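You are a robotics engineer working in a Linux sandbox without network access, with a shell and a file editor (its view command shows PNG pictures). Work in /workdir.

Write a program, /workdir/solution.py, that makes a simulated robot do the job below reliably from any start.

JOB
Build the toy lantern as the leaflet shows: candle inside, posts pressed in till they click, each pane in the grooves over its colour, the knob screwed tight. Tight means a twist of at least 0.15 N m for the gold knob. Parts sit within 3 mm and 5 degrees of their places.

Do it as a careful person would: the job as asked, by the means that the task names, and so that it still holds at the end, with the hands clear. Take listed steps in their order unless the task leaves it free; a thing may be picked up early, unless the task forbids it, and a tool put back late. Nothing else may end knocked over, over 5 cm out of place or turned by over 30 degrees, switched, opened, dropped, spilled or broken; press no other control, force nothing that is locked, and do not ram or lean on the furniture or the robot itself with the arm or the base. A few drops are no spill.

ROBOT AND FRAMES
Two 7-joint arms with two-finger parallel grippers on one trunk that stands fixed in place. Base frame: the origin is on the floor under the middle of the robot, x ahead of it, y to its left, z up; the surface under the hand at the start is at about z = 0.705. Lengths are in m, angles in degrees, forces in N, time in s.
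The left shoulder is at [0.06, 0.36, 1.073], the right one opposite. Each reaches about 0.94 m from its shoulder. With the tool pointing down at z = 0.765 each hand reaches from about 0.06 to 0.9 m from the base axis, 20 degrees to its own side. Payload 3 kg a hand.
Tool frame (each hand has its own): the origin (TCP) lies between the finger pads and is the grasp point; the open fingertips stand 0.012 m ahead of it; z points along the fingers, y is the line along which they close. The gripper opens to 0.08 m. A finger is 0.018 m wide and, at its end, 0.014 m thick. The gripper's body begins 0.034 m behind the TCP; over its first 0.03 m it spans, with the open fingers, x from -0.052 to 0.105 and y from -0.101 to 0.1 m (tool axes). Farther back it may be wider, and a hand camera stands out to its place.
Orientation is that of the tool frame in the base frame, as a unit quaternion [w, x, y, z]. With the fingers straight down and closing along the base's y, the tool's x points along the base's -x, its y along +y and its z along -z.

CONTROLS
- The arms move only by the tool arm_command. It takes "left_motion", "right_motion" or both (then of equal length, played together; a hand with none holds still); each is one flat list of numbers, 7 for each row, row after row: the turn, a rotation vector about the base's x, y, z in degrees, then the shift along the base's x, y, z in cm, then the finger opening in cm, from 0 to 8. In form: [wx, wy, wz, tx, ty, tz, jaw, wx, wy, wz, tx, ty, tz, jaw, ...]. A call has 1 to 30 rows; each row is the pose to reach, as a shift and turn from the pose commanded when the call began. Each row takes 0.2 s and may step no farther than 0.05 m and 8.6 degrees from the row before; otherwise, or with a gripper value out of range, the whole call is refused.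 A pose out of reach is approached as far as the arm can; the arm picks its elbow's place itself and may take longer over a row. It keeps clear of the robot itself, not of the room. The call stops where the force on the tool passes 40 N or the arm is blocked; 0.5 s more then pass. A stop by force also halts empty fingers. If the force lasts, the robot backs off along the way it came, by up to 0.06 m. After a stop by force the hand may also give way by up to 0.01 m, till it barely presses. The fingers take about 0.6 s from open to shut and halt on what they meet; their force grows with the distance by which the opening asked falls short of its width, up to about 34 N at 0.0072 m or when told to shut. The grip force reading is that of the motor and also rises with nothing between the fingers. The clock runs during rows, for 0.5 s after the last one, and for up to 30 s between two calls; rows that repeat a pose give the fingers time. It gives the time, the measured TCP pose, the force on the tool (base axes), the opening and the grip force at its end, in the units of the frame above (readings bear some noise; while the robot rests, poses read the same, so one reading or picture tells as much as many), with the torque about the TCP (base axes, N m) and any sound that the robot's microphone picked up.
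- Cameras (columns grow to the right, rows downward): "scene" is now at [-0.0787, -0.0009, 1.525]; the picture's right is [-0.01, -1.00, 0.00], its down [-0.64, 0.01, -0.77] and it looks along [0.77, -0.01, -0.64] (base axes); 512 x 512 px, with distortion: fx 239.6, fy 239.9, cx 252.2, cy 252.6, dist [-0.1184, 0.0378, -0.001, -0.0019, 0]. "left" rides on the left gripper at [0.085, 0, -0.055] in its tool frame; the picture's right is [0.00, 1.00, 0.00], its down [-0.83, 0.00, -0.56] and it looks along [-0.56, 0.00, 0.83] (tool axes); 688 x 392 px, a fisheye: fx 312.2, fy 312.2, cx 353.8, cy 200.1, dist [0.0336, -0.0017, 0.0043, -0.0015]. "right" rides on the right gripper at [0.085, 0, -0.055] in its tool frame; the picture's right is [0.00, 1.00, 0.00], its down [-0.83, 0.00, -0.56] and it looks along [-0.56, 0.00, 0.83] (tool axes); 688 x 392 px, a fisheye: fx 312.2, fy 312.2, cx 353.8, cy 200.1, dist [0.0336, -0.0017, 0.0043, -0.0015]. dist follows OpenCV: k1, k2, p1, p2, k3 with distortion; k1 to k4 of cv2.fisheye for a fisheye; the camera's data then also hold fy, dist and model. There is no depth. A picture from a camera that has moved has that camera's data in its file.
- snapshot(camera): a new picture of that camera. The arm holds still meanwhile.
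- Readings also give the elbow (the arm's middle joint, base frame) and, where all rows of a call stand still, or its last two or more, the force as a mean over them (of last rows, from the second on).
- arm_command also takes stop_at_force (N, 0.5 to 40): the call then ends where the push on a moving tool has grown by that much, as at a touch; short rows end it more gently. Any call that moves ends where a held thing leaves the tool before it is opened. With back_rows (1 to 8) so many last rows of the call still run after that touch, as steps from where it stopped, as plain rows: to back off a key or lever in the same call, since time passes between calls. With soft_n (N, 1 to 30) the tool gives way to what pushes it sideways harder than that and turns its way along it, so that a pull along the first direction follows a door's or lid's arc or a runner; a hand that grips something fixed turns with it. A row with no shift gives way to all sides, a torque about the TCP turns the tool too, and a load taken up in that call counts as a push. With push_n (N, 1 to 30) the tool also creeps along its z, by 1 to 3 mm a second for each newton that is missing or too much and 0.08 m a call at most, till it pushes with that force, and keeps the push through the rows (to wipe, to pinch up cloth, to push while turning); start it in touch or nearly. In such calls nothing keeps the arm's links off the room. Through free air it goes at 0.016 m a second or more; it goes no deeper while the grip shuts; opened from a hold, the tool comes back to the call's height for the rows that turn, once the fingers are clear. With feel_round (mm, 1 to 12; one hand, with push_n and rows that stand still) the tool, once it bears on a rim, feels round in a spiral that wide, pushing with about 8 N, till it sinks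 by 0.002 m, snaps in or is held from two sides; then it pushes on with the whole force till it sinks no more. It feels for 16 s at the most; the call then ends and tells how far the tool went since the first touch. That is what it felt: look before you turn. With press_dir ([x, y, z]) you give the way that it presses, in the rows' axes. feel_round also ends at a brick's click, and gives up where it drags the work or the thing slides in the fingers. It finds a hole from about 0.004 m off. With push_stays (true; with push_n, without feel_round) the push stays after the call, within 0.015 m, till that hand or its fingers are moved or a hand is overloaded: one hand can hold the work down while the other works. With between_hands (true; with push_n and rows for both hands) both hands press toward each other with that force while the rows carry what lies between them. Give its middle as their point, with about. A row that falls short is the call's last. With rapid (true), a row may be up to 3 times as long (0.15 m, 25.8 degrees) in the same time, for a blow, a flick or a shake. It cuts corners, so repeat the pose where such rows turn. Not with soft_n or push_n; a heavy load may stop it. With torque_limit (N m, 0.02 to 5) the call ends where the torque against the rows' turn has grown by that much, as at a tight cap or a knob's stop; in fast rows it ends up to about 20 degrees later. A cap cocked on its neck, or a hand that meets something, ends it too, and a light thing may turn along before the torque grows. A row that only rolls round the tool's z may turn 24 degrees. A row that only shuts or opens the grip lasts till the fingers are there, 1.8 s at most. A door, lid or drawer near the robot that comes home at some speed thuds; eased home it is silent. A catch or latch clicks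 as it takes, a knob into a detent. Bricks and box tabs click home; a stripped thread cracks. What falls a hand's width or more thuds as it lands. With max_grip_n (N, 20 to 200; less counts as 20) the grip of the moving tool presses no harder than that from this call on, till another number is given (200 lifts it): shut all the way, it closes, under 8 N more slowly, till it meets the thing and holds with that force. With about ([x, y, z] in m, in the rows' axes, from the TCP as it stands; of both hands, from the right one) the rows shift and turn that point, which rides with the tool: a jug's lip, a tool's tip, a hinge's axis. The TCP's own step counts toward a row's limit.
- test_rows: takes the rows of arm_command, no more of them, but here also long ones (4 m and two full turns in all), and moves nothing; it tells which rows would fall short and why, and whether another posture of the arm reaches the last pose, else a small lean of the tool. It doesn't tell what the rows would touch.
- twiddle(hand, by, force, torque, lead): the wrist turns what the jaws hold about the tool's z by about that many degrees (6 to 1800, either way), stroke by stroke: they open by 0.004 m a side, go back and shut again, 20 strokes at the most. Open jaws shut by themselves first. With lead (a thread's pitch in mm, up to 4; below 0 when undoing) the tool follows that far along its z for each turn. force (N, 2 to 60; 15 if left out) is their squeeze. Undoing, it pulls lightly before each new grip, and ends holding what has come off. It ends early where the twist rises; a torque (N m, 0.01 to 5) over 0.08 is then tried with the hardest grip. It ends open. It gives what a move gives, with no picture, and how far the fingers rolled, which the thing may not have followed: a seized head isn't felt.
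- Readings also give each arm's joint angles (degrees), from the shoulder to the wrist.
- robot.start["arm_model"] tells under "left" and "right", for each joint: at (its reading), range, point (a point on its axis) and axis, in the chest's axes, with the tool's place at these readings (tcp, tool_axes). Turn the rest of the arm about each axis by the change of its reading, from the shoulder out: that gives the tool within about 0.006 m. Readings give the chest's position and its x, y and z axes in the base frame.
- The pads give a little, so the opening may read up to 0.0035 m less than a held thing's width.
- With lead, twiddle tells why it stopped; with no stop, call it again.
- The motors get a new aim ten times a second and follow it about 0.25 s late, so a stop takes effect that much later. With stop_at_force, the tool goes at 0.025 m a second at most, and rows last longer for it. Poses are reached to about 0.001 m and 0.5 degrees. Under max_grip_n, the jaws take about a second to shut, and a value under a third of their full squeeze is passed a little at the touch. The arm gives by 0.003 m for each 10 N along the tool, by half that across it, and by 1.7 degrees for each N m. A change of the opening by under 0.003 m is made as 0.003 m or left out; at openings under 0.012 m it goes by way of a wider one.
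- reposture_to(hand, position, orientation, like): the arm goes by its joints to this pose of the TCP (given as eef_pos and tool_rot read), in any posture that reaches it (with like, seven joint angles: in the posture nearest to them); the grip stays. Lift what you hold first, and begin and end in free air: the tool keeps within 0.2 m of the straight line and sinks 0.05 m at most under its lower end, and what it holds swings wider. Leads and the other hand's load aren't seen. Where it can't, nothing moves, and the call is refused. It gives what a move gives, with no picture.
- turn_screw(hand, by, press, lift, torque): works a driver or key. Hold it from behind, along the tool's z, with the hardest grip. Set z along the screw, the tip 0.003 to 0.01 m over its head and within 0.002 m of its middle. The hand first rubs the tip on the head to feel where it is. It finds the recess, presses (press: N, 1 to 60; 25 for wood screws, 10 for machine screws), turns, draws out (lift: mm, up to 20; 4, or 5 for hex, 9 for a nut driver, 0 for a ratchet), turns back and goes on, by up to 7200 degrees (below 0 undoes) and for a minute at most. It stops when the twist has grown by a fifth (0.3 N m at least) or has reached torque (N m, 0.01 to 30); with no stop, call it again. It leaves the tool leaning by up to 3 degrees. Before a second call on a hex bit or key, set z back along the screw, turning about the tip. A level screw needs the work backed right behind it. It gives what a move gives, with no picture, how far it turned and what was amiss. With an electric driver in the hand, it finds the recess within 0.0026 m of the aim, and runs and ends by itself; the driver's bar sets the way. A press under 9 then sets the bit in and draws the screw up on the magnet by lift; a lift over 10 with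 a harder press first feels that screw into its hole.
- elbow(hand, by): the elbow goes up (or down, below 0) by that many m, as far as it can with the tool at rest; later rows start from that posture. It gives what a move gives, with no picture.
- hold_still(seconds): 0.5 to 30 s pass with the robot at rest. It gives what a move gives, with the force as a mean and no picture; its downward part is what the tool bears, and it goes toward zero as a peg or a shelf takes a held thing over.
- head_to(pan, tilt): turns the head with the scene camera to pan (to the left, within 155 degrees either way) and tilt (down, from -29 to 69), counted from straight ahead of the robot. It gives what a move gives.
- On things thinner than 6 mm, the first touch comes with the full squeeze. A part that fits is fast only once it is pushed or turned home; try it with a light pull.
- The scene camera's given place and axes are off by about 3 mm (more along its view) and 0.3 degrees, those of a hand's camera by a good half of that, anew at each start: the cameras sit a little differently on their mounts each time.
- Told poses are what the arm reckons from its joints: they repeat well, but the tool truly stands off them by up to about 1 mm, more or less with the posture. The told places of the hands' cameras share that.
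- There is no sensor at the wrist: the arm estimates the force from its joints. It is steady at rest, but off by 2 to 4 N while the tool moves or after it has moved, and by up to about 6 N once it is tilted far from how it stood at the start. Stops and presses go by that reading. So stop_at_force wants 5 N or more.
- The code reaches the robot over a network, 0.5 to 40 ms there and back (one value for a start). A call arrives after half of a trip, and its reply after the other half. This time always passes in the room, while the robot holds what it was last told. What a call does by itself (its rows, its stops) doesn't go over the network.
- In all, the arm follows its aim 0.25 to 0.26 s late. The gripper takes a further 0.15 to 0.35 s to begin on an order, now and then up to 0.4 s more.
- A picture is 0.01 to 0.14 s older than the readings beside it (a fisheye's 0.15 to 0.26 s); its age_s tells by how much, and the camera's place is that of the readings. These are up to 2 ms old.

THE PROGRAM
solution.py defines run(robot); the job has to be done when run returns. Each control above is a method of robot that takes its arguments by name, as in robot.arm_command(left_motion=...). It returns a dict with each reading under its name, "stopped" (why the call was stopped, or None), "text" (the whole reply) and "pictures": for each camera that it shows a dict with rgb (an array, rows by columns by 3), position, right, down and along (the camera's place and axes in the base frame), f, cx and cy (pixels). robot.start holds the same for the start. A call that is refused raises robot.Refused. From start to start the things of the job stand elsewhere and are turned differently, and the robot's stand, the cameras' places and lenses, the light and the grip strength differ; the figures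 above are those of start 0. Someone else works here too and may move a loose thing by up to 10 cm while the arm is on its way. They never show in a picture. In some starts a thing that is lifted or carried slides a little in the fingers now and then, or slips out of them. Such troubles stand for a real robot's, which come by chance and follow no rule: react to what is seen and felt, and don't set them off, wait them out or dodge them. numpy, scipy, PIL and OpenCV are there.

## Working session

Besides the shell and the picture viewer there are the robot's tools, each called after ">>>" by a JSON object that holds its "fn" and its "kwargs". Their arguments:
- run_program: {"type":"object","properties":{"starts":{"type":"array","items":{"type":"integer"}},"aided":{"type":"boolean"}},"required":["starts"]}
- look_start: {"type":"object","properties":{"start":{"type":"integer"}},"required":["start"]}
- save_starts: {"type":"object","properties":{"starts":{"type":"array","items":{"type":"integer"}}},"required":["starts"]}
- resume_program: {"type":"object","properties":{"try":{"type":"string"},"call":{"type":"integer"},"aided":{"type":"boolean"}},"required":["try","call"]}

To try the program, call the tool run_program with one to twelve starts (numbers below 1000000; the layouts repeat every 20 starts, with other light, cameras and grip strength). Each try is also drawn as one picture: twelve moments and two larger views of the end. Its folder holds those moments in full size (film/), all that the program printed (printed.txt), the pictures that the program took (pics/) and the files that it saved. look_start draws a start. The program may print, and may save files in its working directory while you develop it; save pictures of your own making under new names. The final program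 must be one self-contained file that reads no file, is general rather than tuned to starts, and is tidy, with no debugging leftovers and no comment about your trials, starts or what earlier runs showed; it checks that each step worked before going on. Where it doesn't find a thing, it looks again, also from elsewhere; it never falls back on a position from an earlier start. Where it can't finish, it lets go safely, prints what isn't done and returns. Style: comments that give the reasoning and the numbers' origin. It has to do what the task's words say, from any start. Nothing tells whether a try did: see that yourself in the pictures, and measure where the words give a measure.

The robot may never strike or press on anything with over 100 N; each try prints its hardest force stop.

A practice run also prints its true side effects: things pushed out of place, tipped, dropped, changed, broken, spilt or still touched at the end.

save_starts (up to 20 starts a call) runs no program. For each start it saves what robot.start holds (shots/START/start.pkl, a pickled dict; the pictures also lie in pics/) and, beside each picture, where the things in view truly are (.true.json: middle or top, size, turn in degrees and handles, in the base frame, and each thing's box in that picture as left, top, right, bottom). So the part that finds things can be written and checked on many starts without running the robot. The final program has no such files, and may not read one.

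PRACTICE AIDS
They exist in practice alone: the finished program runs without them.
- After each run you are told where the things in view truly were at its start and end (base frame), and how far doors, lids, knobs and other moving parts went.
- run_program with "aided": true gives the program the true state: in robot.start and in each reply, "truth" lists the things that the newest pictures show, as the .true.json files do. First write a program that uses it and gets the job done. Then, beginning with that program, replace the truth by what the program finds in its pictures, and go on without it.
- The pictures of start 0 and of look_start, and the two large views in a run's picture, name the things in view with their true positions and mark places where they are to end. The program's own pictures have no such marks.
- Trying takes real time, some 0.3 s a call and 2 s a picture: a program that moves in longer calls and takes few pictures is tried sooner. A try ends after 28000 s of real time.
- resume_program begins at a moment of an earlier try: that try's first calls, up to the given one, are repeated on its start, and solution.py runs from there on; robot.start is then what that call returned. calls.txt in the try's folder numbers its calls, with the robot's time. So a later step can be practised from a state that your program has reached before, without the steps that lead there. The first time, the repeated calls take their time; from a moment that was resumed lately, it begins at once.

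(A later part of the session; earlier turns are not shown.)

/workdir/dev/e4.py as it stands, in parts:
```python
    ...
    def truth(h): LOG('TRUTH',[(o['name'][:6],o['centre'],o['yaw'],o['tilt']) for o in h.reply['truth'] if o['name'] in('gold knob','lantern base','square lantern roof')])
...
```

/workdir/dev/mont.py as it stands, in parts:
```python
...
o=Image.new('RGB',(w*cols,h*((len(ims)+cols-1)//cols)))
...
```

```bash
cd /workdir && awk '/> build_in knob/{f=1} f' runs/035_start407/log.txt | cut -c1-200 | head -130
```

```text
> build_in knob 
> fetch knob 
> sight left knob
    c290 t504 r [460.5 -418.4 1020.5 0.4 14.9 -0.1] F -0.6 -1.1 -2.0 Tz -0.06 w 40.7    E 136 J -77 -31 65 137 24 75 -30
    c291 t508 l [371.7 -11.0 970.0 0.1 -0.2 -79.8] F 1.3 -0.2 0.4 Tz 0.06 w 45.0    E 139 J -27 -11 77 138 15 46 -41
   refine knob [75] [372.5 -12.1 705.0 0.0 0.0 0.0] d [0.5 -0.0 -0.1 0.0 0.0 0.0] 0.90
   fit sight [75] [372.5 -12.1 704.9 0.0 0.0 0.0] d [0.0 -0.0 -0.0 0.0 0.0 0.0] 0.90
    c293 t509 l [371.3 -12.5 969.6 0.1 0.3 -45.2] F 1.0 -1.2 -1.5 Tz -0.04 w 45.0    E 138 J -33 -17 83 137 24 48 -12
    c294 t513 l [372.4 -12.2 889.5 0.1 -0.0 -44.9] F 0.2 -0.3 0.2 Tz 0.14 w 45.0    E 136 J -60 -21 112 139 32 38 -18
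    c295 t517 l [371.6 -12.6 814.6 0.2 0.4 -45.4] F 1.3 -0.8 1.7 Tz 0.24 w 45.0    E 132 J -74 -31 130 136 48 33 -29
    c296 t520 l [372.2 -11.9 755.5 -0.4 0.0 -44.9] F 0.8 0.1 -0.2 Tz 0.12 w 45.0    E 128 J -83 -38 141 133 59 28 -36
   refine knob [75, 76] [372.3 -12.2 705.0 0.0 0.0 0.0] d [-0.2 -0.1 0.0 0.0 0.0 0.0] 0.79
   fit sight [76] [372.2 -12.3 705.0 0.0 0.0 0.0] d [-0.1 -0.0 0.0 0.0 0.0 0.0] 0.73
< sight True 
> grip left knob
    c298 t521 l [372.4 -12.7 750.5 0.1 -0.0 -44.9] F 1.0 -0.2 -0.2 Tz 0.17 w 45.0    E 128 J -83 -39 141 132 59 28 -36
    c299 t523 l [372.4 -12.0 719.0 0.1 -0.0 -44.9] F -0.3 -0.8 -0.2 Tz 0.18 w 45.0    E 125 J -86 -44 145 130 64 26 -39
    c300 t525 l [372.4 -12.0 719.0 0.1 -0.0 -44.9] F -0.3 -0.9 -0.3 Tz 0.18 w 27.4    E 125 J -86 -44 145 130 64 26 -39
< grip True 
> lift left 
    c301 t526 l [372.4 -12.1 742.8 0.1 -0.0 -44.9] F -0.6 -1.0 -0.3 Tz 0.03 w 27.4   T[2, 0, 3] tilt 0 E 127 J -84 -41 142 132 60 28 -37
> aim left 
    c302 t531 l [524.5 -75.9 974.8 0.3 0.2 37.8] F 1.4 -0.5 -0.1 Tz 0.03 w 27.4   T[1, -1, 3] tilt 0 E 128 J -80 -44 111 102 45 67 54
   fit see_grip [77] [525.3 -75.6 974.6 -0.0 -0.0 37.8] d [0.2 -0.2 -0.1 -0.0 0.0 -0.0] 0.69
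   fit see_grip [77] [528.0 -73.5 971.1 -0.1 0.0 37.8] d [3.7 -0.2 -3.7 -0.0 0.1 -0.0] 0.53
   fit see_lantern [77] [525.9 -75.3 727.5 0.0 -0.0 53.2] d [0.8 -0.7 -1.5 0.0 -0.0 0.2] 0.91
    c304 t533 l [525.4 -76.1 969.9 0.2 0.2 38.3] F 0.4 -0.4 0.3 Tz 0.24 w 27.4   T[2, 0, 3] tilt 0 E 128 J -81 -44 112 102 45 67 54
   fit see_grip [78] [525.8 -75.8 969.6 -0.0 -0.0 38.3] d [0.1 -0.0 -0.0 -0.0 0.0 -0.0] 0.66
   fit see_grip [78] [529.2 -73.1 965.2 -0.1 0.1 38.3] d [4.4 -0.0 -4.5 -0.0 0.1 -0.0] 0.55
   fit see_lantern [78] [526.0 -75.3 727.6 0.0 0.0 53.2] d [-0.0 -0.0 -1.4 0.0 -0.0 -0.0] 0.82
> enter left 
    c306 t535 l [525.0 -75.7 941.0 -0.2 -0.1 38.3] F 1.7 -1.8 1.3 Tz 0.15 w 27.4   T[2, 0, 3] tilt 0 E 127 J -82 -46 114 103 48 64 53
    c307 t536 l [526.0 -75.1 942.1 -0.2 -0.1 38.3] F 1.6 -2.5 0.2 Tz 0.0 w 27.4   T[1, 0, 3] tilt 0 E 127 J -82 -46 114 103 48 64 53
    c308 t538 l [525.9 -75.0 936.7 -0.1 -0.0 38.3] F 1.9 -2.1 0.4 Tz 0.11 w 27.4 row 5 (left hand): TOUCH  T[1, 0, 3] tilt 0 E 127 J -82 -47 114 103 48 63 53
< enter True 
> press_home left 
    c309 t539 l [526.0 -75.4 936.7 0.2 0.1 37.9] F 2.0 0.7 3.9 Tz 0.11 w 27.4   T[1, 0, 3] tilt 0 E 126 J -82 -47 114 103 48 64 53
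    c310 t540 l [525.9 -75.6 936.5 0.1 -0.2 -1.9] F 2.6 -2.1 6.2 Tz 0.15 w 27.4   T[1, 0, 2] tilt 0 E 128 J -85 -42 119 104 43 60 16
< press_home True 
> screw left
    c311 t543 l [524.9 -76.4 936.0 -0.3 -0.1 -162.4] F -0.9 -0.5 4.0 Tz 0.17 w 27.4   T[1, 0, 3] tilt 0 E 132 J -102 -30 141 106 24 52 -134
    c312 t544 l [525.3 -75.7 935.4 -0.3 0.2 140.0] F -1.5 1.2 5.9 Tz 0.05 w 27.4   T[1, 1, 2] tilt 0 E 132 J -108 -28 148 106 19 52 -189
> regrip left 
    c313 t544 l [525.1 -75.5 935.5 -0.2 0.3 140.0] F 0.6 0.0 -2.1 Tz 0.04 w 27.4   T[1, 0, 2] tilt 0 E 132 J -108 -28 148 106 19 52 -189
    c314 t546 l [525.1 -75.5 937.0 -0.2 0.3 140.0] F 1.6 -0.4 -1.1 Tz 0.06 w 45.4    E 132 J -108 -28 148 106 19 52 -189
    c315 t546 l [526.3 -75.9 938.3 -0.3 -0.1 140.0] F 1.5 -0.4 -1.0 Tz -0.02 w 45.4    E 132 J -108 -28 148 106 18 52 -189
    c316 t548 l [526.0 -76.1 938.1 0.2 -0.1 -59.8] F 1.6 -0.3 -0.3 Tz 0.0 w 45.4    E 128 J -84 -44 117 103 44 62 -43
    c317 t550 l [526.3 -76.2 938.4 0.1 -0.1 70.2] F 1.3 -1.1 0.0 Tz 0.08 w 45.4    E 122 J -77 -59 103 102 61 73 79
    c318 t551 l [525.9 -75.5 936.1 -0.1 -0.2 69.5] F 1.5 -1.5 -0.8 Tz -0.01 w 45.4    E 122 J -77 -59 103 102 61 72 78
    c319 t553 l [525.6 -75.4 935.8 0.1 0.2 69.5] F 0.1 -0.6 -0.6 Tz 0.0 w 27.0   T[1, 0, 3] tilt 0 E 122 J -77 -59 103 102 61 73 79
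    c320 t555 l [525.7 -75.8 935.3 0.1 -0.1 -90.3] F -1.4 -0.2 7.5 Tz 0.09 w 27.0   T[0, -1, 3] tilt 0 E 129 J -87 -40 122 104 40 59 -72
    c321 t557 l [525.7 -75.6 934.9 -0.2 -0.2 140.1] F -0.6 -0.8 6.0 Tz 0.19 w 27.0   T[0, 0, 3] tilt 0 E 131 J -102 -30 140 106 24 52 -192
> regrip left 
    c322 t559 l [525.4 -75.4 936.5 -0.0 -0.1 140.2] F 1.4 -3.0 -0.5 Tz 0.07 w 27.0   T[0, 1, 2] tilt 0 E 132 J -101 -30 140 106 24 53 -192
    c323 t560 l [525.3 -75.5 936.0 -0.0 -0.1 140.2] F 2.4 -2.5 -0.4 Tz 0.12 w 45.0    E 132 J -101 -30 140 106 24 53 -192
    c324 t561 l [526.4 -75.7 938.0 -0.0 -0.1 140.2] F 2.4 -2.5 -0.1 Tz 0.06 w 45.0    E 132 J -101 -30 140 105 24 53 -192
    c325 t563 l [526.4 -76.1 938.2 0.3 -0.0 -59.3] F 0.9 -0.1 0.0 Tz -0.01 w 45.0    E 127 J -83 -46 115 103 46 63 -44
    c326 t565 l [526.4 -75.6 938.0 0.1 0.1 70.2] F 0.5 -1.0 -1.1 Tz -0.05 w 45.0    E 121 J -77 -61 102 102 62 74 79
    c327 t566 l [526.3 -75.7 934.6 0.1 0.1 69.8] F 0.2 -1.4 -0.3 Tz 0.03 w 45.0    E 121 J -77 -61 102 102 62 74 78
    c328 t567 l [526.1 -75.6 934.7 0.1 0.1 69.8] F -0.5 -1.0 -0.7 Tz 0.04 w 27.4   T[0, 0, 3] tilt 0 E 121 J -77 -61 102 102 62 74 78
    c329 t570 l [525.9 -75.8 933.8 0.1 0.2 -90.3] F -2.1 -0.2 6.0 Tz 0.12 w 27.4   T[0, 0, 3] tilt 0 E 128 J -86 -42 120 104 42 60 -73
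    c330 t572 l [525.8 -75.5 933.3 -0.0 -0.1 139.9] F -1.4 0.6 6.1 Tz -0.01 w 27.4   T[0, 0, 2] tilt 0 E 131 J -100 -31 139 106 25 53 -193
> regrip left 
    c331 t573 l [525.8 -75.5 935.2 0.1 -0.1 140.1] F 0.3 -1.6 -0.3 Tz -0.19 w 27.4   T[0, 0, 2] tilt 0 E 131 J -100 -31 139 106 25 53 -192
    c332 t575 l [525.7 -75.7 934.0 0.1 -0.0 140.0] F 0.1 -1.4 -0.6 Tz -0.07 w 45.4    E 131 J -100 -31 139 106 25 53 -193
    c333 t576 l [526.0 -75.3 937.8 0.1 -0.1 140.1] F 1.2 -1.4 -0.5 Tz -0.14 w 45.4    E 131 J -100 -30 138 106 25 53 -192
    c334 t578 l [526.3 -75.6 937.1 0.1 -0.1 -59.6] F 1.5 -2.1 -0.3 Tz -0.09 w 45.4    E 126 J -82 -47 114 103 48 64 -45
    c335 t580 l [526.1 -75.9 937.2 0.1 0.3 70.0] F 1.4 -1.7 1.1 Tz 0.02 w 45.4    E 121 J -77 -62 101 101 63 75 78
    c336 t580 l [526.3 -74.9 934.0 -0.0 -0.2 69.8] F 1.9 -1.5 0.7 Tz 0.13 w 45.4    E 121 J -77 -62 101 102 64 74 78
    c337 t582 l [525.9 -75.5 933.6 -0.0 -0.2 69.8] F 2.0 -1.4 0.4 Tz 0.17 w 27.0   T[-1, 0, 3] tilt 0 E 121 J -77 -62 101 102 64 74 78
    c338 t584 l [526.3 -75.6 933.1 0.1 0.2 -90.6] F -2.2 0.6 7.1 Tz 0.26 w 27.0   T[0, 0, 3] tilt 0 E 128 J -85 -43 119 104 43 61 -74
    c339 t586 l [526.2 -75.5 932.2 -0.0 -0.4 139.8] F -1.3 0.5 5.7 Tz -0.01 w 27.0   T[0, 1, 2] tilt 0 E 131 J -99 -31 138 106 26 53 -193
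> regrip left 
    c340 t588 l [526.0 -75.4 934.3 0.1 -0.4 140.0] F 0.7 -1.0 -0.5 Tz -0.03 w 27.0   T[0, 0, 2] tilt 0 E 131 J -99 -31 138 106 26 53 -193
    c341 t590 l [525.6 -75.4 933.2 0.1 -0.4 140.0] F 0.5 -0.8 -0.5 Tz 0.07 w 45.0    E 131 J -99 -31 138 106 26 53 -193
    c342 t591 l [526.2 -75.4 936.0 0.2 0.2 140.0] F 0.4 -0.3 -0.9 Tz -0.08 w 45.0    E 131 J -99 -31 138 105 26 54 -193
    c343 t592 l [525.7 -75.3 935.9 -0.2 -0.3 -59.6] F 0.3 -2.8 0.1 Tz 0.14 w 45.0    E 126 J -82 -48 113 104 49 64 -46
    c344 t594 l [526.0 -75.8 936.3 0.3 0.0 70.4] F 1.3 -1.9 0.3 Tz 0.0 w 45.0    E 121 J -77 -62 101 102 64 75 78
    c345 t595 l [525.9 -75.5 932.6 -0.3 0.1 69.5] F 1.7 -1.5 -0.1 Tz 0.05 w 45.0    E 121 J -77 -62 101 102 64 75 77
    c346 t596 l [526.0 -75.2 932.3 -0.3 0.1 69.5] F 1.6 -1.1 -0.1 Tz 0.03 w 27.4   T[0, 0, 2] tilt 0 E 121 J -77 -62 101 102 64 74 77
    c347 t599 l [526.4 -75.2 931.9 0.0 0.2 -90.6] F -1.7 1.8 4.6 Tz 0.05 w 27.4   T[0, 0, 3] tilt 0 E 128 J -85 -43 119 104 44 61 -74
    c348 t601 l [526.3 -75.5 931.3 -0.2 -0.3 140.1] F 2.1 1.1 5.9 Tz 0.02 w 27.4   T[-1, 0, 2] tilt 0 E 131 J -99 -32 138 106 26 52 -194
> regrip left 
    c349 t602 l [526.4 -75.2 931.7 -0.2 -0.2 140.3] F 2.2 -0.4 0.5 Tz 0.03 w 27.4   T[0, 0, 2] tilt 0 E 131 J -99 -32 137 106 26 53 -193
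    c350 t604 l [526.4 -75.1 931.8 -0.2 -0.2 140.3] F 2.4 -0.2 0.7 Tz -0.02 w 45.4    E 131 J -99 -32 137 106 26 53 -193
    c351 t605 l [525.0 -76.2 935.0 -0.1 -0.2 140.3] F 2.4 -0.5 0.5 Tz -0.05 w 45.4    E 131 J -98 -31 137 106 26 53 -193
    c352 t607 l [525.9 -76.2 935.4 -0.3 0.0 -59.7] F 1.7 -1.9 -0.5 Tz -0.06 w 45.4    E 126 J -81 -48 112 103 50 64 -46
    c353 t608 l [525.2 -75.7 934.6 0.3 -0.2 70.1] F 1.0 -1.3 -1.2 Tz 0.08 w 45.4    E 120 J -76 -63 101 102 64 75 78
    c354 t609 l [526.5 -75.4 932.3 -0.2 -0.1 69.8] F 1.0 -1.3 -1.3 Tz 0.15 w 45.4    E 121 J -77 -63 101 102 65 75 77
    c355 t611 l [526.6 -75.5 932.5 -0.3 -0.0 69.6] F 1.5 -1.3 -1.6 Tz 0.13 w 27.0   T[-1, 0, 3] tilt 1 E 120 J -77 -62 101 102 65 75 77
    c356 t613 l [527.1 -75.0 931.7 0.0 0.2 -90.2] F 1.2 -0.4 6.7 Tz 0.19 w 27.0   T[0, 0, 4] tilt 0 E 127 J -85 -44 118 104 44 61 -74
    c357 t615 l [527.0 -75.4 931.4 -0.0 -0.4 140.3] F 3.3 -2.2 5.8 Tz 0.16 w 27.0   T[0, 0, 3] tilt 0 E 131 J -98 -32 137 105 27 53 -193
> regrip left 
    c358 t617 l [526.1 -75.2 933.0 0.0 -0.3 140.3] F 1.4 -1.6 -0.5 Tz 0.03 w 27.0   T[0, 0, 3] tilt 0 E 131 J -98 -32 137 106 27 53 -193
    c359 t619 l [526.6 -75.4 933.3 0.0 -0.3 140.3] F 1.0 -1.7 -0.3 Tz 0.02 w 46.1    E 131 J -98 -32 137 106 27 53 -193
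    c360 t619 l [525.4 -76.6 933.4 0.1 0.2 140.3] F 1.5 -1.6 -0.5 Tz 0.1 w 46.1    E 131 J -98 -32 137 105 27 54 -193
    c361 t621 l [525.5 -76.2 933.3 -0.1 -0.2 -59.3] F 0.8 -2.3 -1.0 Tz 0.02 w 46.1    E 126 J -81 -49 112 103 51 64 -46
    c362 t623 l [525.6 -76.3 933.5 0.3 0.0 70.3] F 1.4 -0.7 0.4 Tz 0.03 w 46.1    E 120 J -77 -63 101 102 65 76 78
    c363 t624 l [525.6 -75.0 930.9 -0.3 0.1 69.3] F 1.2 -1.4 0.1 Tz 0.11 w 46.1    E 120 J -77 -63 101 102 65 75 77
    c364 t626 l [525.7 -75.1 930.7 -0.3 0.2 69.3] F 1.2 -1.4 -0.1 Tz 0.11 w 27.0   T[0, 0, 3] tilt 0 E 120 J -77 -63 101 102 65 75 77
    c365 t628 l [526.2 -75.0 929.9 0.2 -0.1 -90.6] F -1.2 1.3 6.1 Tz 0.0 w 27.0   T[0, 0, 3] tilt 0 E 127 J -84 -44 118 104 45 61 -74
    c366 t630 l [526.3 -75.4 929.4 -0.4 -0.4 140.1] F 2.9 -2.2 5.7 Tz -0.08 w 27.0   T[0, 1, 2] tilt 0 E 131 J -98 -32 137 106 27 52 -194
> regrip left 
    c367 t632 l [525.9 -75.2 930.8 -0.4 -0.4 140.4] F 1.6 -2.7 0.4 Tz -0.08 w 27.0   T[-1, 0, 2] tilt 0 E 131 J -98 -32 137 106 27 52 -194
    c368 t633 l [525.8 -75.2 930.8 -0.4 -0.4 140.4] F 1.9 -2.4 0.8 Tz -0.08 w 45.0    E 131 J -98 -32 137 106 27 53 -194
    c369 t634 l [525.8 -75.5 933.1 0.2 0.2 140.4] F 1.5 -2.2 0.4 Tz -0.07 w 45.0    E 131 J -98 -32 137 105 27 54 -193
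    c370 t636 l [525.6 -75.7 932.9 0.0 -0.2 -59.7] F -0.4 -2.3 -0.3 Tz 0.13 w 45.0    E 126 J -81 -49 112 103 50 64 -46
    c371 t638 l [525.3 -75.7 932.6 0.4 -0.1 70.0] F 1.5 -1.3 -0.1 Tz -0.01 w 45.0    E 120 J -76 -63 101 102 64 75 78
    c372 t639 l [526.5 -75.6 930.1 -0.1 0.1 69.9] F 2.5 -0.9 0.3 Tz -0.01 w 45.0    E 120 J -77 -63 101 102 65 75 78
    c373 t640 l [526.6 -75.6 930.4 -0.2 -0.1 69.9] F 2.9 -1.3 -0.1 Tz 0.01 w 27.0   T[0, -1, 3] tilt 0 E 120 J -77 -63 101 102 65 75 77
    c374 t642 l [527.2 -75.2 930.0 0.0 0.3 -70.3] F -1.7 1.3 5.9 Tz 0.0 w 27.0   T[-1, 0, 3] tilt 0 E 126 J -83 -47 115 103 48 63 -56
    c375 t643 l [527.2 -75.2 929.9 -0.1 0.2 -84.9] F 1.6 0.8 9.7 Tz 0.05 w 27.0   T[-1, 0, 3] tilt 0 E 127 J -84 -45 117 103 46 62 -69
    c376 t644 l [527.2 -75.2 930.0 -0.1 -0.1 -99.7] F 1.2 -0.7 13.8 Tz 0.28 w 27.0   T[0, 0, 4] tilt 0 E 128 J -85 -43 119 104 44 60 -83
    c377 t646 l [527.2 -75.2 930.0 0.1 -0.2 -101.4] F 1.1 -0.8 13.5 Tz 0.35 w 27.0   T[-1, 0, 4] tilt 0 E 128 J -86 -43 119 104 43 60 -84
    c378 t647 l [527.2 -75.2 930.0 -0.2 -0.1 -103.3] F 1.6 -1.1 13.6 Tz 0.42 w 27.0   T[0, 0, 4] tilt 0 E 128 J -86 -43 120 104 43 60 -86
    c379 t648 l [527.1 -75.7 930.0 0.1 -0.5 -105.8] F 0.5 0.4 15.6 Tz 0.22 w 27.4   T[0, 0, 4] tilt 0 E 128 J -86 -43 120 104 43 59 -88
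    c380 t649 l [526.9 -76.1 929.7 -0.3 -0.2 -107.4] F 0.4 -0.3 13.9 Tz 0.29 w 27.4   T[0, 0, 4] tilt 0 E 128 J -86 -42 120 104 43 59 -90
    c381 t650 l [526.8 -76.5 929.7 0.1 -0.3 -109.9] F -0.9 -1.3 14.3 Tz 0.29 w 27.4   T[1, 0, 4] tilt 0 E 128 J -86 -42 120 104 42 59 -92
    c382 t651 l [526.7 -76.6 929.7 -0.3 -0.2 -111.8] F -1.2 -2.0 13.7 Tz 0.38 w 27.4   T[2, 0, 4] tilt 0 E 128 J -86 -42 121 104 42 59 -94
    c383 t652 l [526.7 -76.8 930.0 -0.2 -0.3 -113.6] F -2.6 -2.3 13.7 Tz 0.31 w 27.4   T[2, 0, 4] tilt 0 E 128 J -86 -42 121 104 42 59 -96
    c384 t653 l [525.9 -76.7 930.0 -0.1 -0.0 -128.8] F -5.1 -0.5 9.8 Tz 0.15 w 27.0   T[2, 0, 3] tilt 0 E 129 J -88 -40 123 104 39 58 -110
    c385 t654 l [526.0 -75.6 930.0 -0.1 -0.0 -130.6] F -3.4 0.7 9.2 Tz 0.32 w 26.6   T[3, 0, 3] tilt 0 E 129 J -88 -40 124 104 39 58 -111
    c386 t656 l [526.0 -75.5 930.1 -0.1 -0.0 -132.6] F -4.0 0.4 8.0 Tz 0.21 w 26.6   T[3, 0, 3] tilt 0 E 129 J -88 -40 124 104 39 58 -113
    c387 t657 l [526.0 -75.6 930.1 -0.0 0.1 -134.8] F -3.6 -0.9 8.4 Tz 0.14 w 27.0   T[3, 0, 3] tilt 0 E 129 J -89 -39 124 104 38 58 -115
    c388 t658 l [526.1 -75.5 930.1 -0.1 0.1 -136.6] F -3.5 -0.5 8.4 Tz 0.1 w 27.0   T[3, -1, 3] tilt 0 E 129 J -89 -39 124 104 38 57 -117
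    c389 t659 l [526.7 -76.1 930.5 -0.2 -0.2 -151.6] F -3.1 0.7 11.0 Tz 0.2 w 27.0   T[4, 0, 4] tilt 1 E 129 J -90 -38 127 104 36 56 -131
    c390 t660 l [527.2 -75.8 930.5 -0.1 -0.4 -153.6] F -2.6 0.5 12.0 Tz 0.23 w 27.0   T[3, 0, 4] tilt 1 E 129 J -90 -38 127 105 36 56 -133
    c391 t661 l [528.1 -74.6 930.0 -0.4 -0.4 -155.8] F 0.6 2.3 10.4 Tz 0.13 w 27.0   T[3, 0, 3] tilt 0 E 129 J -91 -37 127 105 36 56 -135
    c392 t662 l [528.5 -74.4 929.8 -0.5 -0.6 -157.6] F 2.7 2.9 11.2 Tz 0.16 w 27.0   T[4, 0, 3] tilt 0 E 129 J -91 -37 127 105 35 55 -137
    c393 t663 l [529.0 -74.5 929.8 -0.3 -0.5 -159.4] F 3.1 2.0 11.2 Tz 0.35 w 27.4   T[3, 0, 3] tilt 0 E 129 J -91 -37 128 105 35 55 -138
```

```bash
cd /workdir && awk '/> build_in knob/{f=1} f' runs/035_start407/log.txt | cut -c1-150 | sed -n 131,215p | sed 's/ E [0-9]* J.*//'
```

```text
    c394 t664 l [529.2 -74.5 929.8 -0.4 -0.6 -161.5] F 3.0 1.9 11.3 Tz 0.2 w 27.4   T[4, 0, 3] tilt 0
    c395 t666 l [528.9 -74.6 929.8 -0.4 -0.4 -163.6] F 2.9 1.2 9.0 Tz 0.18 w 27.4   T[4, 1, 3] tilt 0
    c396 t667 l [530.0 -74.1 930.0 -0.5 -0.7 -178.7] F 1.9 3.0 15.5 Tz 0.19 w 27.0   T[2, 0, 3] tilt 0
    c397 t668 l [529.9 -74.5 930.1 -0.5 -0.6 179.7] F 2.5 2.5 14.6 Tz 0.22 w 27.0   T[2, 0, 3] tilt 1
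    c398 t669 l [529.8 -74.6 930.1 -0.4 -0.3 177.6] F 3.7 1.4 13.7 Tz 0.26 w 27.0   T[2, 0, 3] tilt 1
    c399 t670 l [529.8 -74.4 930.0 -0.4 -0.2 175.6] F 3.3 1.7 13.5 Tz 0.31 w 26.6   T[2, 0, 3] tilt 0
    c400 t671 l [530.3 -75.2 929.6 -0.6 -0.4 173.5] F 4.8 -0.6 13.1 Tz 0.26 w 27.0   T[2, 1, 3] tilt 0
    c401 t672 l [529.9 -76.7 929.9 -0.8 -0.5 171.5] F 6.0 -2.3 12.7 Tz 0.1 w 26.6   T[2, 0, 3] tilt 0
    c402 t673 l [529.7 -77.4 929.5 -0.8 -0.4 169.4] F 5.2 -3.3 14.4 Tz 0.19 w 27.0   T[2, 0, 3] tilt 0
> regrip left 
    c403 t674 l [527.0 -75.4 930.7 -0.1 -0.1 169.2] F 2.4 -2.2 1.5 Tz 0.03 w 26.6   T[2, 0, 3] tilt 1
    c404 t675 l [526.9 -75.5 930.7 -0.1 -0.1 168.9] F 1.0 -1.7 1.1 Tz -0.08 w 45.7   
    c405 t676 l [525.9 -75.3 931.8 -0.1 -0.1 168.9] F 1.0 -2.0 0.4 Tz -0.07 w 45.7   
    c406 t678 l [525.9 -75.8 932.1 0.1 -0.0 -30.5] F 0.2 -2.3 0.9 Tz 0.08 w 45.7   
    c407 t680 l [525.6 -75.4 932.6 -0.1 -0.2 70.3] F 2.1 -2.1 -0.2 Tz 0.09 w 45.7   
    c408 t680 l [525.8 -75.6 928.9 -0.2 0.3 70.1] F 1.8 -1.7 0.2 Tz 0.15 w 45.7   
    c409 t681 l [526.5 -75.5 929.3 -0.3 -0.0 70.0] F 4.0 -2.5 1.1 Tz 0.02 w 27.0   T[1, 0, 1] tilt 1
    c410 t682 l [524.7 -77.8 927.4 0.0 0.0 54.8] F -1.5 -5.1 6.9 Tz 0.14 w 27.0   T[1, 0, 0] tilt 0
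    c411 t684 l [524.3 -77.8 927.1 0.1 -0.2 53.1] F -1.4 -4.8 10.3 Tz 0.24 w 27.0   T[2, 0, 0] tilt 0
    c412 t685 l [524.6 -77.6 926.9 -0.0 0.1 51.2] F -1.6 -3.5 7.3 Tz 0.43 w 27.0   T[1, 0, 0] tilt 0
    c413 t686 l [524.7 -77.2 926.4 -0.2 0.2 48.9] F -1.7 -4.1 7.2 Tz 0.29 w 27.4   T[2, 0, -1] tilt 0
    c414 t687 l [525.1 -76.3 926.3 0.1 0.0 47.2] F -2.2 -2.7 6.1 Tz 0.23 w 27.4   T[2, 0, 0] tilt 0
    c415 t688 l [525.6 -76.0 926.0 -0.0 0.1 45.2] F -4.2 0.3 9.3 Tz 0.06 w 27.4   T[3, 0, 0] tilt 0
    c416 t689 l [525.4 -76.2 925.4 0.0 -0.1 43.1] F -1.9 -0.8 9.0 Tz 0.2 w 27.4   T[2, 0, -1] tilt 0
    c417 t690 l [525.4 -76.3 924.9 -0.2 0.2 41.0] F -1.2 0.1 7.7 Tz 0.25 w 27.4   T[2, 0, -1] tilt 0
    c418 t691 l [525.6 -76.4 924.4 0.1 0.0 26.7] F -1.9 -0.8 11.2 Tz 0.51 w 27.7   T[2, -1, -2] tilt 0
    c419 t692 l [525.6 -76.4 924.4 0.1 -0.1 24.5] F -1.5 -3.1 11.5 Tz 0.58 w 27.4   T[3, 0, -2] tilt 0
    c420 t694 l [525.5 -76.2 924.4 0.1 -0.1 22.8] F -1.5 -3.0 11.7 Tz 0.45 w 27.4   T[3, -1, -2] tilt 0
    c421 t695 l [525.5 -76.1 924.4 0.2 -0.2 20.7] F -1.2 -3.2 11.5 Tz 0.56 w 27.4   T[3, 0, -2] tilt 0
    c422 t696 l [525.4 -76.1 924.4 0.2 -0.2 18.8] F -1.1 -1.4 11.2 Tz 0.68 w 27.4   T[3, 0, -2] tilt 0
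    c423 t697 l [526.0 -75.7 924.3 0.1 -0.1 16.6] F 0.2 -0.5 11.6 Tz 0.61 w 27.4   T[2, 0, -2] tilt 0
    c424 t698 l [526.2 -75.7 924.3 0.1 -0.1 14.7] F 0.3 -0.7 11.8 Tz 0.43 w 27.4   T[2, 0, -2] tilt 0
    c425 t699 l [526.4 -75.7 924.3 0.1 -0.2 12.9] F 2.4 -1.5 11.5 Tz 0.41 w 27.4   T[2, 0, -2] tilt 0
    c426 t701 l [525.8 -75.8 924.3 0.2 -0.1 14.6] F 0.8 -0.9 5.2 Tz -0.11 w 27.4   T[3, 1, -2] tilt 0
    c427 t702 l [525.8 -75.5 926.1 0.3 -0.2 14.7] F 1.4 -1.7 -0.2 Tz -0.14 w 27.4   T[3, 0, -2] tilt 0
< screw True 
> let_go left
    c428 t704 l [526.0 -75.4 926.6 0.3 0.2 14.7] F 1.2 -1.4 -2.3 Tz -0.1 w 32.4   
    c429 t704 l [526.2 -75.0 926.8 0.3 0.2 14.6] F 1.3 0.0 -0.7 Tz -0.08 w 45.4   
    c430 t706 l [526.0 -76.2 957.1 0.3 0.2 14.7] F 0.8 -2.5 -2.4 Tz -0.13 w 45.4   
> see_home left knob  
> inspect left knob 
   fit see_lantern [79] [528.2 -76.3 728.7 0.0 0.0 54.4] d [0.6 -2.4 -0.3 0.0 0.0 1.3] 0.03
   fit inspect [79] [526.0 -75.4 913.6 0.0 0.0 53.2] d [0.0 0.0 0.0 0.0 0.0 0.0] 0.00
   fit inspect [79] [526.0 -75.4 920.6 0.0 0.0 53.2] d [0.0 0.0 0.0 0.0 0.0 0.0] 0.00
    c432 t710 l [525.7 -75.7 978.6 0.0 0.0 -74.8] F 0.0 -0.8 -2.3 Tz -0.02 w 45.4   
   fit see_lantern [80] [525.5 -75.0 729.0 -0.0 -0.0 53.0] d [-0.1 0.6 -0.0 -0.0 -0.0 -0.2] 0.03
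   fit inspect [80] [526.0 -75.4 913.6 0.0 0.0 53.2] d [0.0 0.0 0.0 0.0 0.0 0.0] 0.00
   fit inspect [80] [526.0 -75.4 920.6 0.0 0.0 53.2] d [0.0 0.0 0.0 0.0 0.0 0.0] 0.00
    c434 t714 l [525.9 -75.9 978.9 -0.1 -0.0 14.9] F 1.0 -0.6 -1.8 Tz -0.01 w 45.4   
   fit see_lantern [81] [525.5 -75.3 729.0 0.0 -0.0 52.6] d [-0.3 0.3 0.0 0.0 -0.0 -0.6] 0.02
   fit inspect [81] [526.0 -75.4 913.6 0.0 0.0 53.2] d [0.0 0.0 0.0 0.0 0.0 0.0] 0.00
   fit inspect [81] [526.0 -75.4 920.6 0.0 0.0 53.2] d [0.0 0.0 0.0 0.0 0.0 0.0] 0.00
< inspect  
< see_home False 
> survey 
    c436 t717 l [459.1 420.6 1019.9 -0.1 15.1 -0.1] F 1.6 -1.7 -2.9 Tz -0.04 w 45.4   
    c437 t721 r [459.5 -121.5 1019.5 0.0 14.9 -0.2] F -1.0 -0.3 0.4 Tz -0.09 w 79.6   
    c439 t723 r [660.8 -120.2 1020.0 -0.0 15.1 0.1] F -1.0 -0.4 0.0 Tz -0.08 w 79.6   
    c441 t726 r [660.4 -420.0 1020.5 -0.0 15.1 0.1] F 0.7 -0.2 -0.5 Tz -0.06 w 79.6   
    c443 t728 r [460.5 -420.0 1020.5 0.4 15.1 -0.3] F -0.8 0.1 -0.6 Tz 0.01 w 79.6   
    c445 t731 l [460.3 119.0 1019.7 0.2 15.1 0.0] F 1.7 -2.1 -2.9 Tz 0.07 w 79.9   
    c447 t733 l [659.4 120.1 1020.3 -0.0 15.3 0.4] F 2.0 -1.8 -1.9 Tz 0.17 w 79.9   
    c449 t736 l [659.9 419.2 1020.1 0.2 15.2 -0.3] F 0.7 -1.1 -1.3 Tz 0.05 w 79.9   
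    c451 t738 l [459.9 419.5 1019.9 0.1 15.1 0.3] F 1.8 -2.2 -2.7 Tz 0.17 w 79.9   
> find_lantern 
< find_lantern False [526.0 -75.3 727.6 0.0 0.0 53.2]
> find_parts 
< find_parts False  trays 2
> fetch knob 
> survey 
    c453 t755 r [460.4 -119.7 1019.7 -0.0 15.1 0.1] F -1.8 -1.8 -0.5 Tz -0.05 w 79.6   
    c455 t757 r [660.1 -120.3 1019.9 -0.0 15.1 0.1] F -1.0 0.4 0.6 Tz -0.15 w 79.6   
    c457 t760 r [661.0 -419.8 1020.2 0.1 15.2 -0.2] F -0.5 0.1 0.3 Tz -0.04 w 79.6   
    c459 t762 r [461.0 -420.1 1020.3 0.2 15.2 0.3] F -0.2 0.0 0.6 Tz 0.01 w 79.6   
    c461 t765 l [459.2 120.8 1020.0 0.1 15.1 0.3] F 0.2 -1.2 -1.0 Tz 0.16 w 79.9   
    c463 t768 l [660.1 119.5 1020.1 0.0 15.3 -0.4] F 1.5 -2.0 -0.9 Tz 0.13 w 79.9   
    c465 t770 l [659.8 419.5 1020.2 0.5 15.1 0.1] F 0.4 -3.2 -1.0 Tz 0.01 w 79.9   
    c467 t773 l [459.1 420.2 1019.9 -0.1 15.2 -0.0] F 2.2 -2.0 -1.2 Tz -0.04 w 79.9   
> find_lantern 
< find_lantern False [526.0 -75.3 727.6 0.0 0.0 53.2]
> find_parts 
< find_parts False  trays 2
> survey 
    c469 t792 r [420.4 40.2 1020.2 -0.1 15.1 -0.0] F -0.3 0.1 -0.9 Tz -0.06 w 79.6   
```

```bash
cd /workdir && cat dev/knobtruth.py; python3 - <<'E'
import json
for l in open('runs/035_start407/truth.txt'):
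    c,t=json.loads(l)
    if 372<=c<=425:
        d={o[0]:o for o in t}
        print(c,*[(n[:6],d[n][1],d[n][2],d[n][3]) for n in ('gold knob','square lantern roof','lantern base') if n in d])
E
```

```text
import sys,json,re
run=sys.argv[1]; n=int(sys.argv[2])
T={}
for l in open(f'/workdir/runs/{run}/truth.txt'):
    c,t=json.loads(l); T[c]={o[0]:o for o in t}
for l in open(f'/workdir/runs/{run}/log.txt').readlines()[-n:]:
    m=re.match(r'\s+c(\d+) t\d+ \w \[(.*?)\] F (.*?) Tz (\S+) w (\S+)(.*?)(T\[|$)',l)
    if m:
        t=T.get(int(m[1]),{})
        g=lambda k: t[k][2] if k in t else None
        k,r=g('gold knob'),g('square lantern roof')
        print(m[1],m[2].split()[2],m[2].split()[5],'Fz',m[3].split()[2],'Tz',m[4],'w',m[5],'knob',k,'roof',r,'rel',(k-r)%360 if None not in (k,r) else '',m[6].strip())
372 ('gold k', [0.525, -0.075, 0.927], -162.0, 0) ('square', [0.525, -0.075, 0.878], -38.0, 0) ('lanter', [0.526, -0.075, 0.72], -128.0, 0)
373 ('gold k', [0.527, -0.076, 0.927], -162.0, 0) ('square', [0.526, -0.075, 0.878], -37.0, 0) ('lanter', [0.526, -0.075, 0.72], -128.0, 0)
374 ('gold k', [0.527, -0.076, 0.927], 58.0, 0) ('square', [0.527, -0.076, 0.878], -38.0, 0) ('lanter', [0.526, -0.075, 0.72], -128.0, 0)
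375 ('gold k', [0.527, -0.076, 0.927], 43.0, 0) ('square', [0.527, -0.076, 0.878], -38.0, 0) ('lanter', [0.526, -0.075, 0.72], -128.0, 0)
376 ('gold k', [0.527, -0.075, 0.926], 28.0, 0) ('square', [0.527, -0.075, 0.878], -38.0, 0) ('lanter', [0.526, -0.075, 0.72], -128.0, 0)
377 ('gold k', [0.527, -0.076, 0.926], 26.0, 0) ('square', [0.527, -0.076, 0.878], -38.0, 0) ('lanter', [0.526, -0.075, 0.72], -128.0, 0)
378 ('gold k', [0.527, -0.075, 0.926], 25.0, 0) ('square', [0.527, -0.075, 0.878], -38.0, 0) ('lanter', [0.526, -0.075, 0.72], -128.0, 0)
379 ('gold k', [0.527, -0.076, 0.926], 25.0, 0) ('square', [0.527, -0.076, 0.878], -38.0, 0) ('lanter', [0.526, -0.075, 0.72], -128.0, 0)
380 ('gold k', [0.527, -0.076, 0.926], 24.0, 0) ('square', [0.527, -0.075, 0.878], -38.0, 0) ('lanter', [0.526, -0.075, 0.72], -128.0, 0)
381 ('gold k', [0.527, -0.075, 0.926], 24.0, 0) ('square', [0.527, -0.075, 0.878], -38.0, 0) ('lanter', [0.526, -0.075, 0.72], -128.0, 0)
382 ('gold k', [0.527, -0.075, 0.926], 24.0, 0) ('square', [0.527, -0.075, 0.878], -38.0, 0) ('lanter', [0.526, -0.075, 0.72], -128.0, 0)
383 ('gold k', [0.527, -0.075, 0.926], 24.0, 0) ('square', [0.527, -0.075, 0.878], -38.0, 0) ('lanter', [0.526, -0.075, 0.72], -128.0, 0)
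384 ('gold k', [0.527, -0.075, 0.927], 22.0, 0) ('square', [0.527, -0.075, 0.878], -39.0, 0) ('lanter', [0.526, -0.075, 0.72], -128.0, 0)
385 ('gold k', [0.528, -0.074, 0.927], 21.0, 0) ('square', [0.527, -0.074, 0.878], -40.0, 0) ('lanter', [0.526, -0.073, 0.72], -130.0, 0)
386 ('gold k', [0.528, -0.073, 0.927], 21.0, 0) ('square', [0.528, -0.073, 0.878], -40.0, 0) ('lanter', [0.527, -0.073, 0.72], -130.0, 0)
387 ('gold k', [0.528, -0.073, 0.927], 20.0, 0) ('square', [0.528, -0.073, 0.878], -41.0, 0) ('lanter', [0.527, -0.073, 0.72], -130.0, 0)
388 ('gold k', [0.528, -0.073, 0.927], 20.0, 0) ('square', [0.528, -0.073, 0.878], -41.0, 0) ('lanter', [0.527, -0.073, 0.72], -130.0, 0)
389 ('gold k', [0.53, -0.074, 0.927], 20.0, 1) ('square', [0.53, -0.074, 0.878], -41.0, 1) ('lanter', [0.527, -0.073, 0.721], -131.0, 1)
390 ('gold k', [0.53, -0.074, 0.927], 19.0, 1) ('square', [0.53, -0.074, 0.878], -41.0, 1) ('lanter', [0.527, -0.072, 0.721], -131.0, 1)
391 ('gold k', [0.531, -0.073, 0.927], 17.0, 0) ('square', [0.531, -0.073, 0.878], -43.0, 0) ('lanter', [0.53, -0.072, 0.72], -133.0, 0)
392 ('gold k', [0.532, -0.073, 0.927], 15.0, 0) ('square', [0.532, -0.073, 0.878], -45.0, 0) ('lanter', [0.532, -0.072, 0.72], -135.0, 0)
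393 ('gold k', [0.532, -0.073, 0.927], 15.0, 0) ('square', [0.532, -0.073, 0.878], -46.0, 0) ('lanter', [0.532, -0.072, 0.72], -135.0, 0)
394 ('gold k', [0.533, -0.073, 0.927], 14.0, 0) ('square', [0.533, -0.073, 0.878], -46.0, 0) ('lanter', [0.533, -0.072, 0.72], -136.0, 0)
395 ('gold k', [0.533, -0.074, 0.927], 14.0, 0) ('square', [0.533, -0.073, 0.878], -46.0, 0) ('lanter', [0.533, -0.073, 0.72], -136.0, 0)
396 ('gold k', [0.532, -0.074, 0.927], 14.0, 0) ('square', [0.533, -0.074, 0.878], -47.0, 0) ('lanter', [0.533, -0.073, 0.72], -136.0, 0)
397 ('gold k', [0.532, -0.075, 0.927], 14.0, 1) ('square', [0.532, -0.074, 0.878], -47.0, 1) ('lanter', [0.533, -0.073, 0.72], -136.0, 1)
398 ('gold k', [0.532, -0.075, 0.927], 13.0, 1) ('square', [0.532, -0.075, 0.878], -47.0, 1) ('lanter', [0.533, -0.073, 0.721], -136.0, 1)
399 ('gold k', [0.532, -0.075, 0.927], 13.0, 0) ('square', [0.532, -0.074, 0.878], -47.0, 0) ('lanter', [0.533, -0.073, 0.72], -136.0, 0)
400 ('gold k', [0.532, -0.076, 0.927], 11.0, 0) ('square', [0.533, -0.076, 0.878], -49.0, 0) ('lanter', [0.533, -0.075, 0.72], -138.0, 0)
401 ('gold k', [0.532, -0.077, 0.927], 9.0, 0) ('square', [0.532, -0.077, 0.878], -51.0, 0) ('lanter', [0.533, -0.077, 0.72], -140.0, 0)
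402 ('gold k', [0.532, -0.078, 0.927], 8.0, 0) ('square', [0.532, -0.078, 0.878], -52.0, 0) ('lanter', [0.532, -0.078, 0.72], -141.0, 0)
403 ('gold k', [0.529, -0.076, 0.928], 8.0, 1) ('square', [0.53, -0.076, 0.879], -51.0, 1) ('lanter', [0.532, -0.078, 0.721], -141.0, 1)
404 ('gold k', [0.532, -0.079, 0.926], 8.0, 0) ('square', [0.532, -0.079, 0.878], -51.0, 0) ('lanter', [0.532, -0.079, 0.72], -141.0, 0)
405 ('gold k', [0.532, -0.079, 0.926], 8.0, 0) ('square', [0.532, -0.079, 0.878], -51.0, 0) ('lanter', [0.532, -0.079, 0.72], -141.0, 0)
406 ('gold k', [0.532, -0.079, 0.926], 8.0, 0) ('square', [0.532, -0.079, 0.878], -51.0, 0) ('lanter', [0.532, -0.079, 0.72], -141.0, 0)
407 ('gold k', [0.532, -0.079, 0.926], 8.0, 0) ('square', [0.532, -0.079, 0.878], -51.0, 0) ('lanter', [0.532, -0.079, 0.72], -141.0, 0)
408 ('gold k', [0.532, -0.079, 0.926], 8.0, 0) ('square', [0.532, -0.079, 0.878], -51.0, 0) ('lanter', [0.532, -0.079, 0.72], -141.0, 0)
409 ('gold k', [0.526, -0.076, 0.928], 9.0, 1) ('square', [0.527, -0.076, 0.879], -51.0, 1) ('lanter', [0.532, -0.078, 0.722], -141.0, 1)
410 ('gold k', [0.524, -0.079, 0.927], -1.0, 0) ('square', [0.524, -0.079, 0.878], -61.0, 0) ('lanter', [0.523, -0.08, 0.72], -151.0, 0)
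411 ('gold k', [0.523, -0.079, 0.927], -2.0, 0) ('square', [0.523, -0.079, 0.878], -61.0, 0) ('lanter', [0.523, -0.08, 0.72], -151.0, 0)
412 ('gold k', [0.524, -0.079, 0.927], -2.0, 0) ('square', [0.523, -0.079, 0.878], -61.0, 0) ('lanter', [0.523, -0.08, 0.72], -151.0, 0)
413 ('gold k', [0.523, -0.079, 0.927], -2.0, 0) ('square', [0.523, -0.079, 0.878], -62.0, 0) ('lanter', [0.523, -0.08, 0.72], -151.0, 0)
414 ('gold k', [0.524, -0.078, 0.926], -3.0, 0) ('square', [0.524, -0.078, 0.878], -63.0, 0) ('lanter', [0.523, -0.079, 0.72], -152.0, 0)
415 ('gold k', [0.524, -0.078, 0.926], -4.0, 0) ('square', [0.524, -0.078, 0.878], -63.0, 0) ('lanter', [0.523, -0.079, 0.72], -153.0, 0)
416 ('gold k', [0.524, -0.078, 0.926], -4.0, 0) ('square', [0.524, -0.078, 0.878], -63.0, 0) ('lanter', [0.523, -0.078, 0.72], -153.0, 0)
417 ('gold k', [0.524, -0.078, 0.926], -4.0, 0) ('square', [0.524, -0.078, 0.878], -63.0, 0) ('lanter', [0.523, -0.079, 0.72], -153.0, 0)
418 ('gold k', [0.524, -0.078, 0.926], -9.0, 0) ('square', [0.524, -0.078, 0.878], -64.0, 0) ('lanter', [0.523, -0.078, 0.72], -153.0, 0)
419 ('gold k', [0.523, -0.078, 0.926], -11.0, 0) ('square', [0.523, -0.078, 0.878], -64.0, 0) ('lanter', [0.523, -0.078, 0.72], -153.0, 0)
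420 ('gold k', [0.523, -0.078, 0.926], -12.0, 0) ('square', [0.523, -0.078, 0.878], -64.0, 0) ('lanter', [0.523, -0.078, 0.72], -153.0, 0)
421 ('gold k', [0.523, -0.077, 0.926], -14.0, 0) ('square', [0.523, -0.077, 0.878], -65.0, 0) ('lanter', [0.523, -0.078, 0.72], -154.0, 0)
422 ('gold k', [0.523, -0.077, 0.926], -16.0, 0) ('square', [0.523, -0.077, 0.878], -66.0, 0) ('lanter', [0.523, -0.077, 0.72], -154.0, 0)
423 ('gold k', [0.524, -0.076, 0.926], -18.0, 0) ('square', [0.524, -0.076, 0.878], -67.0, 0) ('lanter', [0.524, -0.076, 0.72], -156.0, 0)
424 ('gold k', [0.524, -0.076, 0.926], -20.0, 0) ('square', [0.524, -0.076, 0.878], -68.0, 0) ('lanter', [0.524, -0.076, 0.72], -156.0, 0)
425 ('gold k', [0.524, -0.076, 0.926], -22.0, 0) ('square', [0.524, -0.076, 0.878], -69.0, 0) ('lanter', [0.524, -0.076, 0.72], -157.0, 0)
```

```bash
cd /workdir && python3 - <<'E'
import json
for l in open('runs/035_start407/truth.txt'):
    c,t=json.loads(l)
    if 425<=c<=452:
        d={o[0]:o for o in t}
        print(c,*[(n[:6],d[n][1],d[n][2],d[n][3]) for n in ('gold knob','square lantern roof','round lantern roof','lantern base') if n in d])
E
ls runs/035_start407/pics | grep png | sed -n 78,86p; cat dev/mont.py
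```

```text
425 ('gold k', [0.524, -0.076, 0.926], -22.0, 0) ('square', [0.524, -0.076, 0.878], -69.0, 0) ('round ', [0.524, -0.076, 0.901], 147.0, 0) ('lanter', [0.524, -0.076, 0.72], -157.0, 0)
426 ('gold k', [0.523, -0.076, 0.926], -20.0, 0) ('square', [0.523, -0.076, 0.878], -67.0, 0) ('round ', [0.523, -0.076, 0.901], 149.0, 0) ('lanter', [0.524, -0.076, 0.72], -157.0, 0)
427 ('gold k', [0.523, -0.076, 0.928], -20.0, 0) ('square', [0.523, -0.076, 0.879], -67.0, 0) ('round ', [0.523, -0.076, 0.902], 149.0, 0) ('lanter', [0.524, -0.076, 0.72], -157.0, 0)
428 ('gold k', [0.524, -0.079, 0.929], -20.0, 1) ('square', [0.524, -0.078, 0.88], -67.0, 1) ('round ', [0.524, -0.078, 0.903], 149.0, 1) ('lanter', [0.524, -0.076, 0.72], -157.0, 0)
429 ('gold k', [0.526, -0.084, 0.93], -20.0, 3) ('square', [0.525, -0.082, 0.881], -67.0, 3) ('round ', [0.525, -0.083, 0.904], 149.0, 3) ('lanter', [0.524, -0.077, 0.721], -157.0, 1)
430 ('gold k', [0.526, -0.086, 0.959], -20.0, 1) ('square', [0.525, -0.085, 0.91], -67.0, 1) ('round ', [0.525, -0.085, 0.934], 149.0, 1) ('lanter', [0.524, -0.076, 0.72], -157.0, 0)
432 ('gold k', [0.516, -0.076, 0.981], -109.0, 0) ('square', [0.516, -0.076, 0.932], -156.0, 0) ('round ', [0.516, -0.076, 0.955], 59.0, 0) ('lanter', [0.524, -0.076, 0.72], -157.0, 0)
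434 ('gold k', [0.526, -0.085, 0.981], -20.0, 0) ('square', [0.526, -0.085, 0.932], -66.0, 0) ('round ', [0.526, -0.085, 0.956], 149.0, 0) ('lanter', [0.524, -0.076, 0.72], -157.0, 0)
436 ('gold k', [0.457, 0.411, 1.022], -36.0, 15) ('square', [0.444, 0.412, 0.975], -82.0, 15) ('round ', [0.45, 0.412, 0.998], 133.0, 15) ('lanter', [0.524, -0.076, 0.72], -157.0, 0)
437 ('gold k', [0.457, 0.411, 1.022], -36.0, 15) ('square', [0.444, 0.411, 0.975], -82.0, 15) ('round ', [0.451, 0.411, 0.997], 133.0, 15) ('lanter', [0.524, -0.076, 0.72], -157.0, 0)
439 ('gold k', [0.457, 0.411, 1.022], -36.0, 15) ('square', [0.444, 0.411, 0.975], -82.0, 15) ('round ', [0.45, 0.411, 0.997], 133.0, 15) ('lanter', [0.524, -0.076, 0.72], -157.0, 0)
441 ('gold k', [0.457, 0.411, 1.022], -36.0, 15) ('square', [0.444, 0.411, 0.975], -82.0, 15) ('round ', [0.451, 0.411, 0.997], 133.0, 15) ('lanter', [0.524, -0.076, 0.72], -157.0, 0)
443 ('gold k', [0.457, 0.411, 1.022], -36.0, 15) ('square', [0.444, 0.411, 0.975], -82.0, 15) ('round ', [0.45, 0.411, 0.997], 133.0, 15) ('lanter', [0.524, -0.076, 0.72], -157.0, 0)
445 ('gold k', [0.458, 0.093, 1.022], -36.0, 15) ('square', [0.445, 0.093, 0.975], -82.0, 15) ('round ', [0.451, 0.093, 0.997], 133.0, 15) ('lanter', [0.524, -0.076, 0.72], -157.0, 0)
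447 ('gold k', [0.658, 0.094, 1.023], -35.0, 15) ('square', [0.645, 0.094, 0.976], -82.0, 15) ('round ', [0.651, 0.094, 0.998], 133.0, 15) ('lanter', [0.524, -0.076, 0.72], -157.0, 0)
449 ('gold k', [0.658, 0.393, 1.023], -36.0, 15) ('square', [0.645, 0.393, 0.975], -82.0, 15) ('round ', [0.651, 0.393, 0.998], 133.0, 15) ('lanter', [0.524, -0.076, 0.72], -157.0, 0)
451 ('gold k', [0.458, 0.393, 1.022], -35.0, 15) ('square', [0.445, 0.393, 0.975], -82.0, 15) ('round ', [0.451, 0.393, 0.998], 133.0, 15) ('lanter', [0.524, -0.076, 0.72], -157.0, 0)
406_left.png
412_left.png
420_left.png
423_left.png
554_left.png
557_left.png
560_left.png
566_right.png
569_right.png
import sys,pickle,glob
from PIL import Image
# usage: mont.py out scale cols files...
out,scale,cols=sys.argv[1],float(sys.argv[2]),int(sys.argv[3]); fs=sys.argv[4:]
ims=[]
for f in fs:
    if f.endswith('.pkl'):
        r=pickle.load(open(f,'rb')); im=Image.fromarray(list(r['pictures'].values())[0]['rgb'])
    else: im=Image.open(f).convert('RGB')
    if im.size==(688,392): im=im.rotate(180)
    ims.append(im.resize((int(im.width*scale),int(im.height*scale)),Image.LANCZOS))
w=max(i.width for i in ims);h=max(i.height for i in ims)
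o=Image.new('RGB',(w*cols,h*((len(ims)+cols-1)//cols)))
for i,im in enumerate(ims): o.paste(im,(w*(i%cols),h*(i//cols)))
o.save(out)
```

```bash
cd /workdir && ls runs/035_start407/pics | grep png | sort -n | sed -n 76,100p | tr '\n' ' '; grep -n snapshot runs/035_start407/calls.txt | sed -n 77,92p | tr '\n' ';'
```

```text
393_right.png 401_right.png 406_left.png 412_left.png 420_left.png 423_left.png 554_left.png 557_left.png 560_left.png 566_right.png 569_right.png 572_right.png 575_right.png 578_left.png 581_left.png 584_left.png 587_left.png 590_right.png 594_right.png 597_right.png 600_right.png 603_left.png 606_left.png 609_left.png 612_left.png 378:378 530.9 s snapshot;381:381 532.8 s snapshot;507:507 706.4 s snapshot;510:510 710.2 s snapshot;513:513 714.0 s snapshot;518:518 720.9 s snapshot;521:521 723.3 s snapshot;524:524 726.0 s snapshot;527:527 728.2 s snapshot;530:530 731.0 s snapshot;533:533 733.2 s snapshot;536:536 736.0 s snapshot;539:539 738.3 s snapshot;542:542 754.9 s snapshot;545:545 757.2 s snapshot;548:548 760.0 s snapshot;
```

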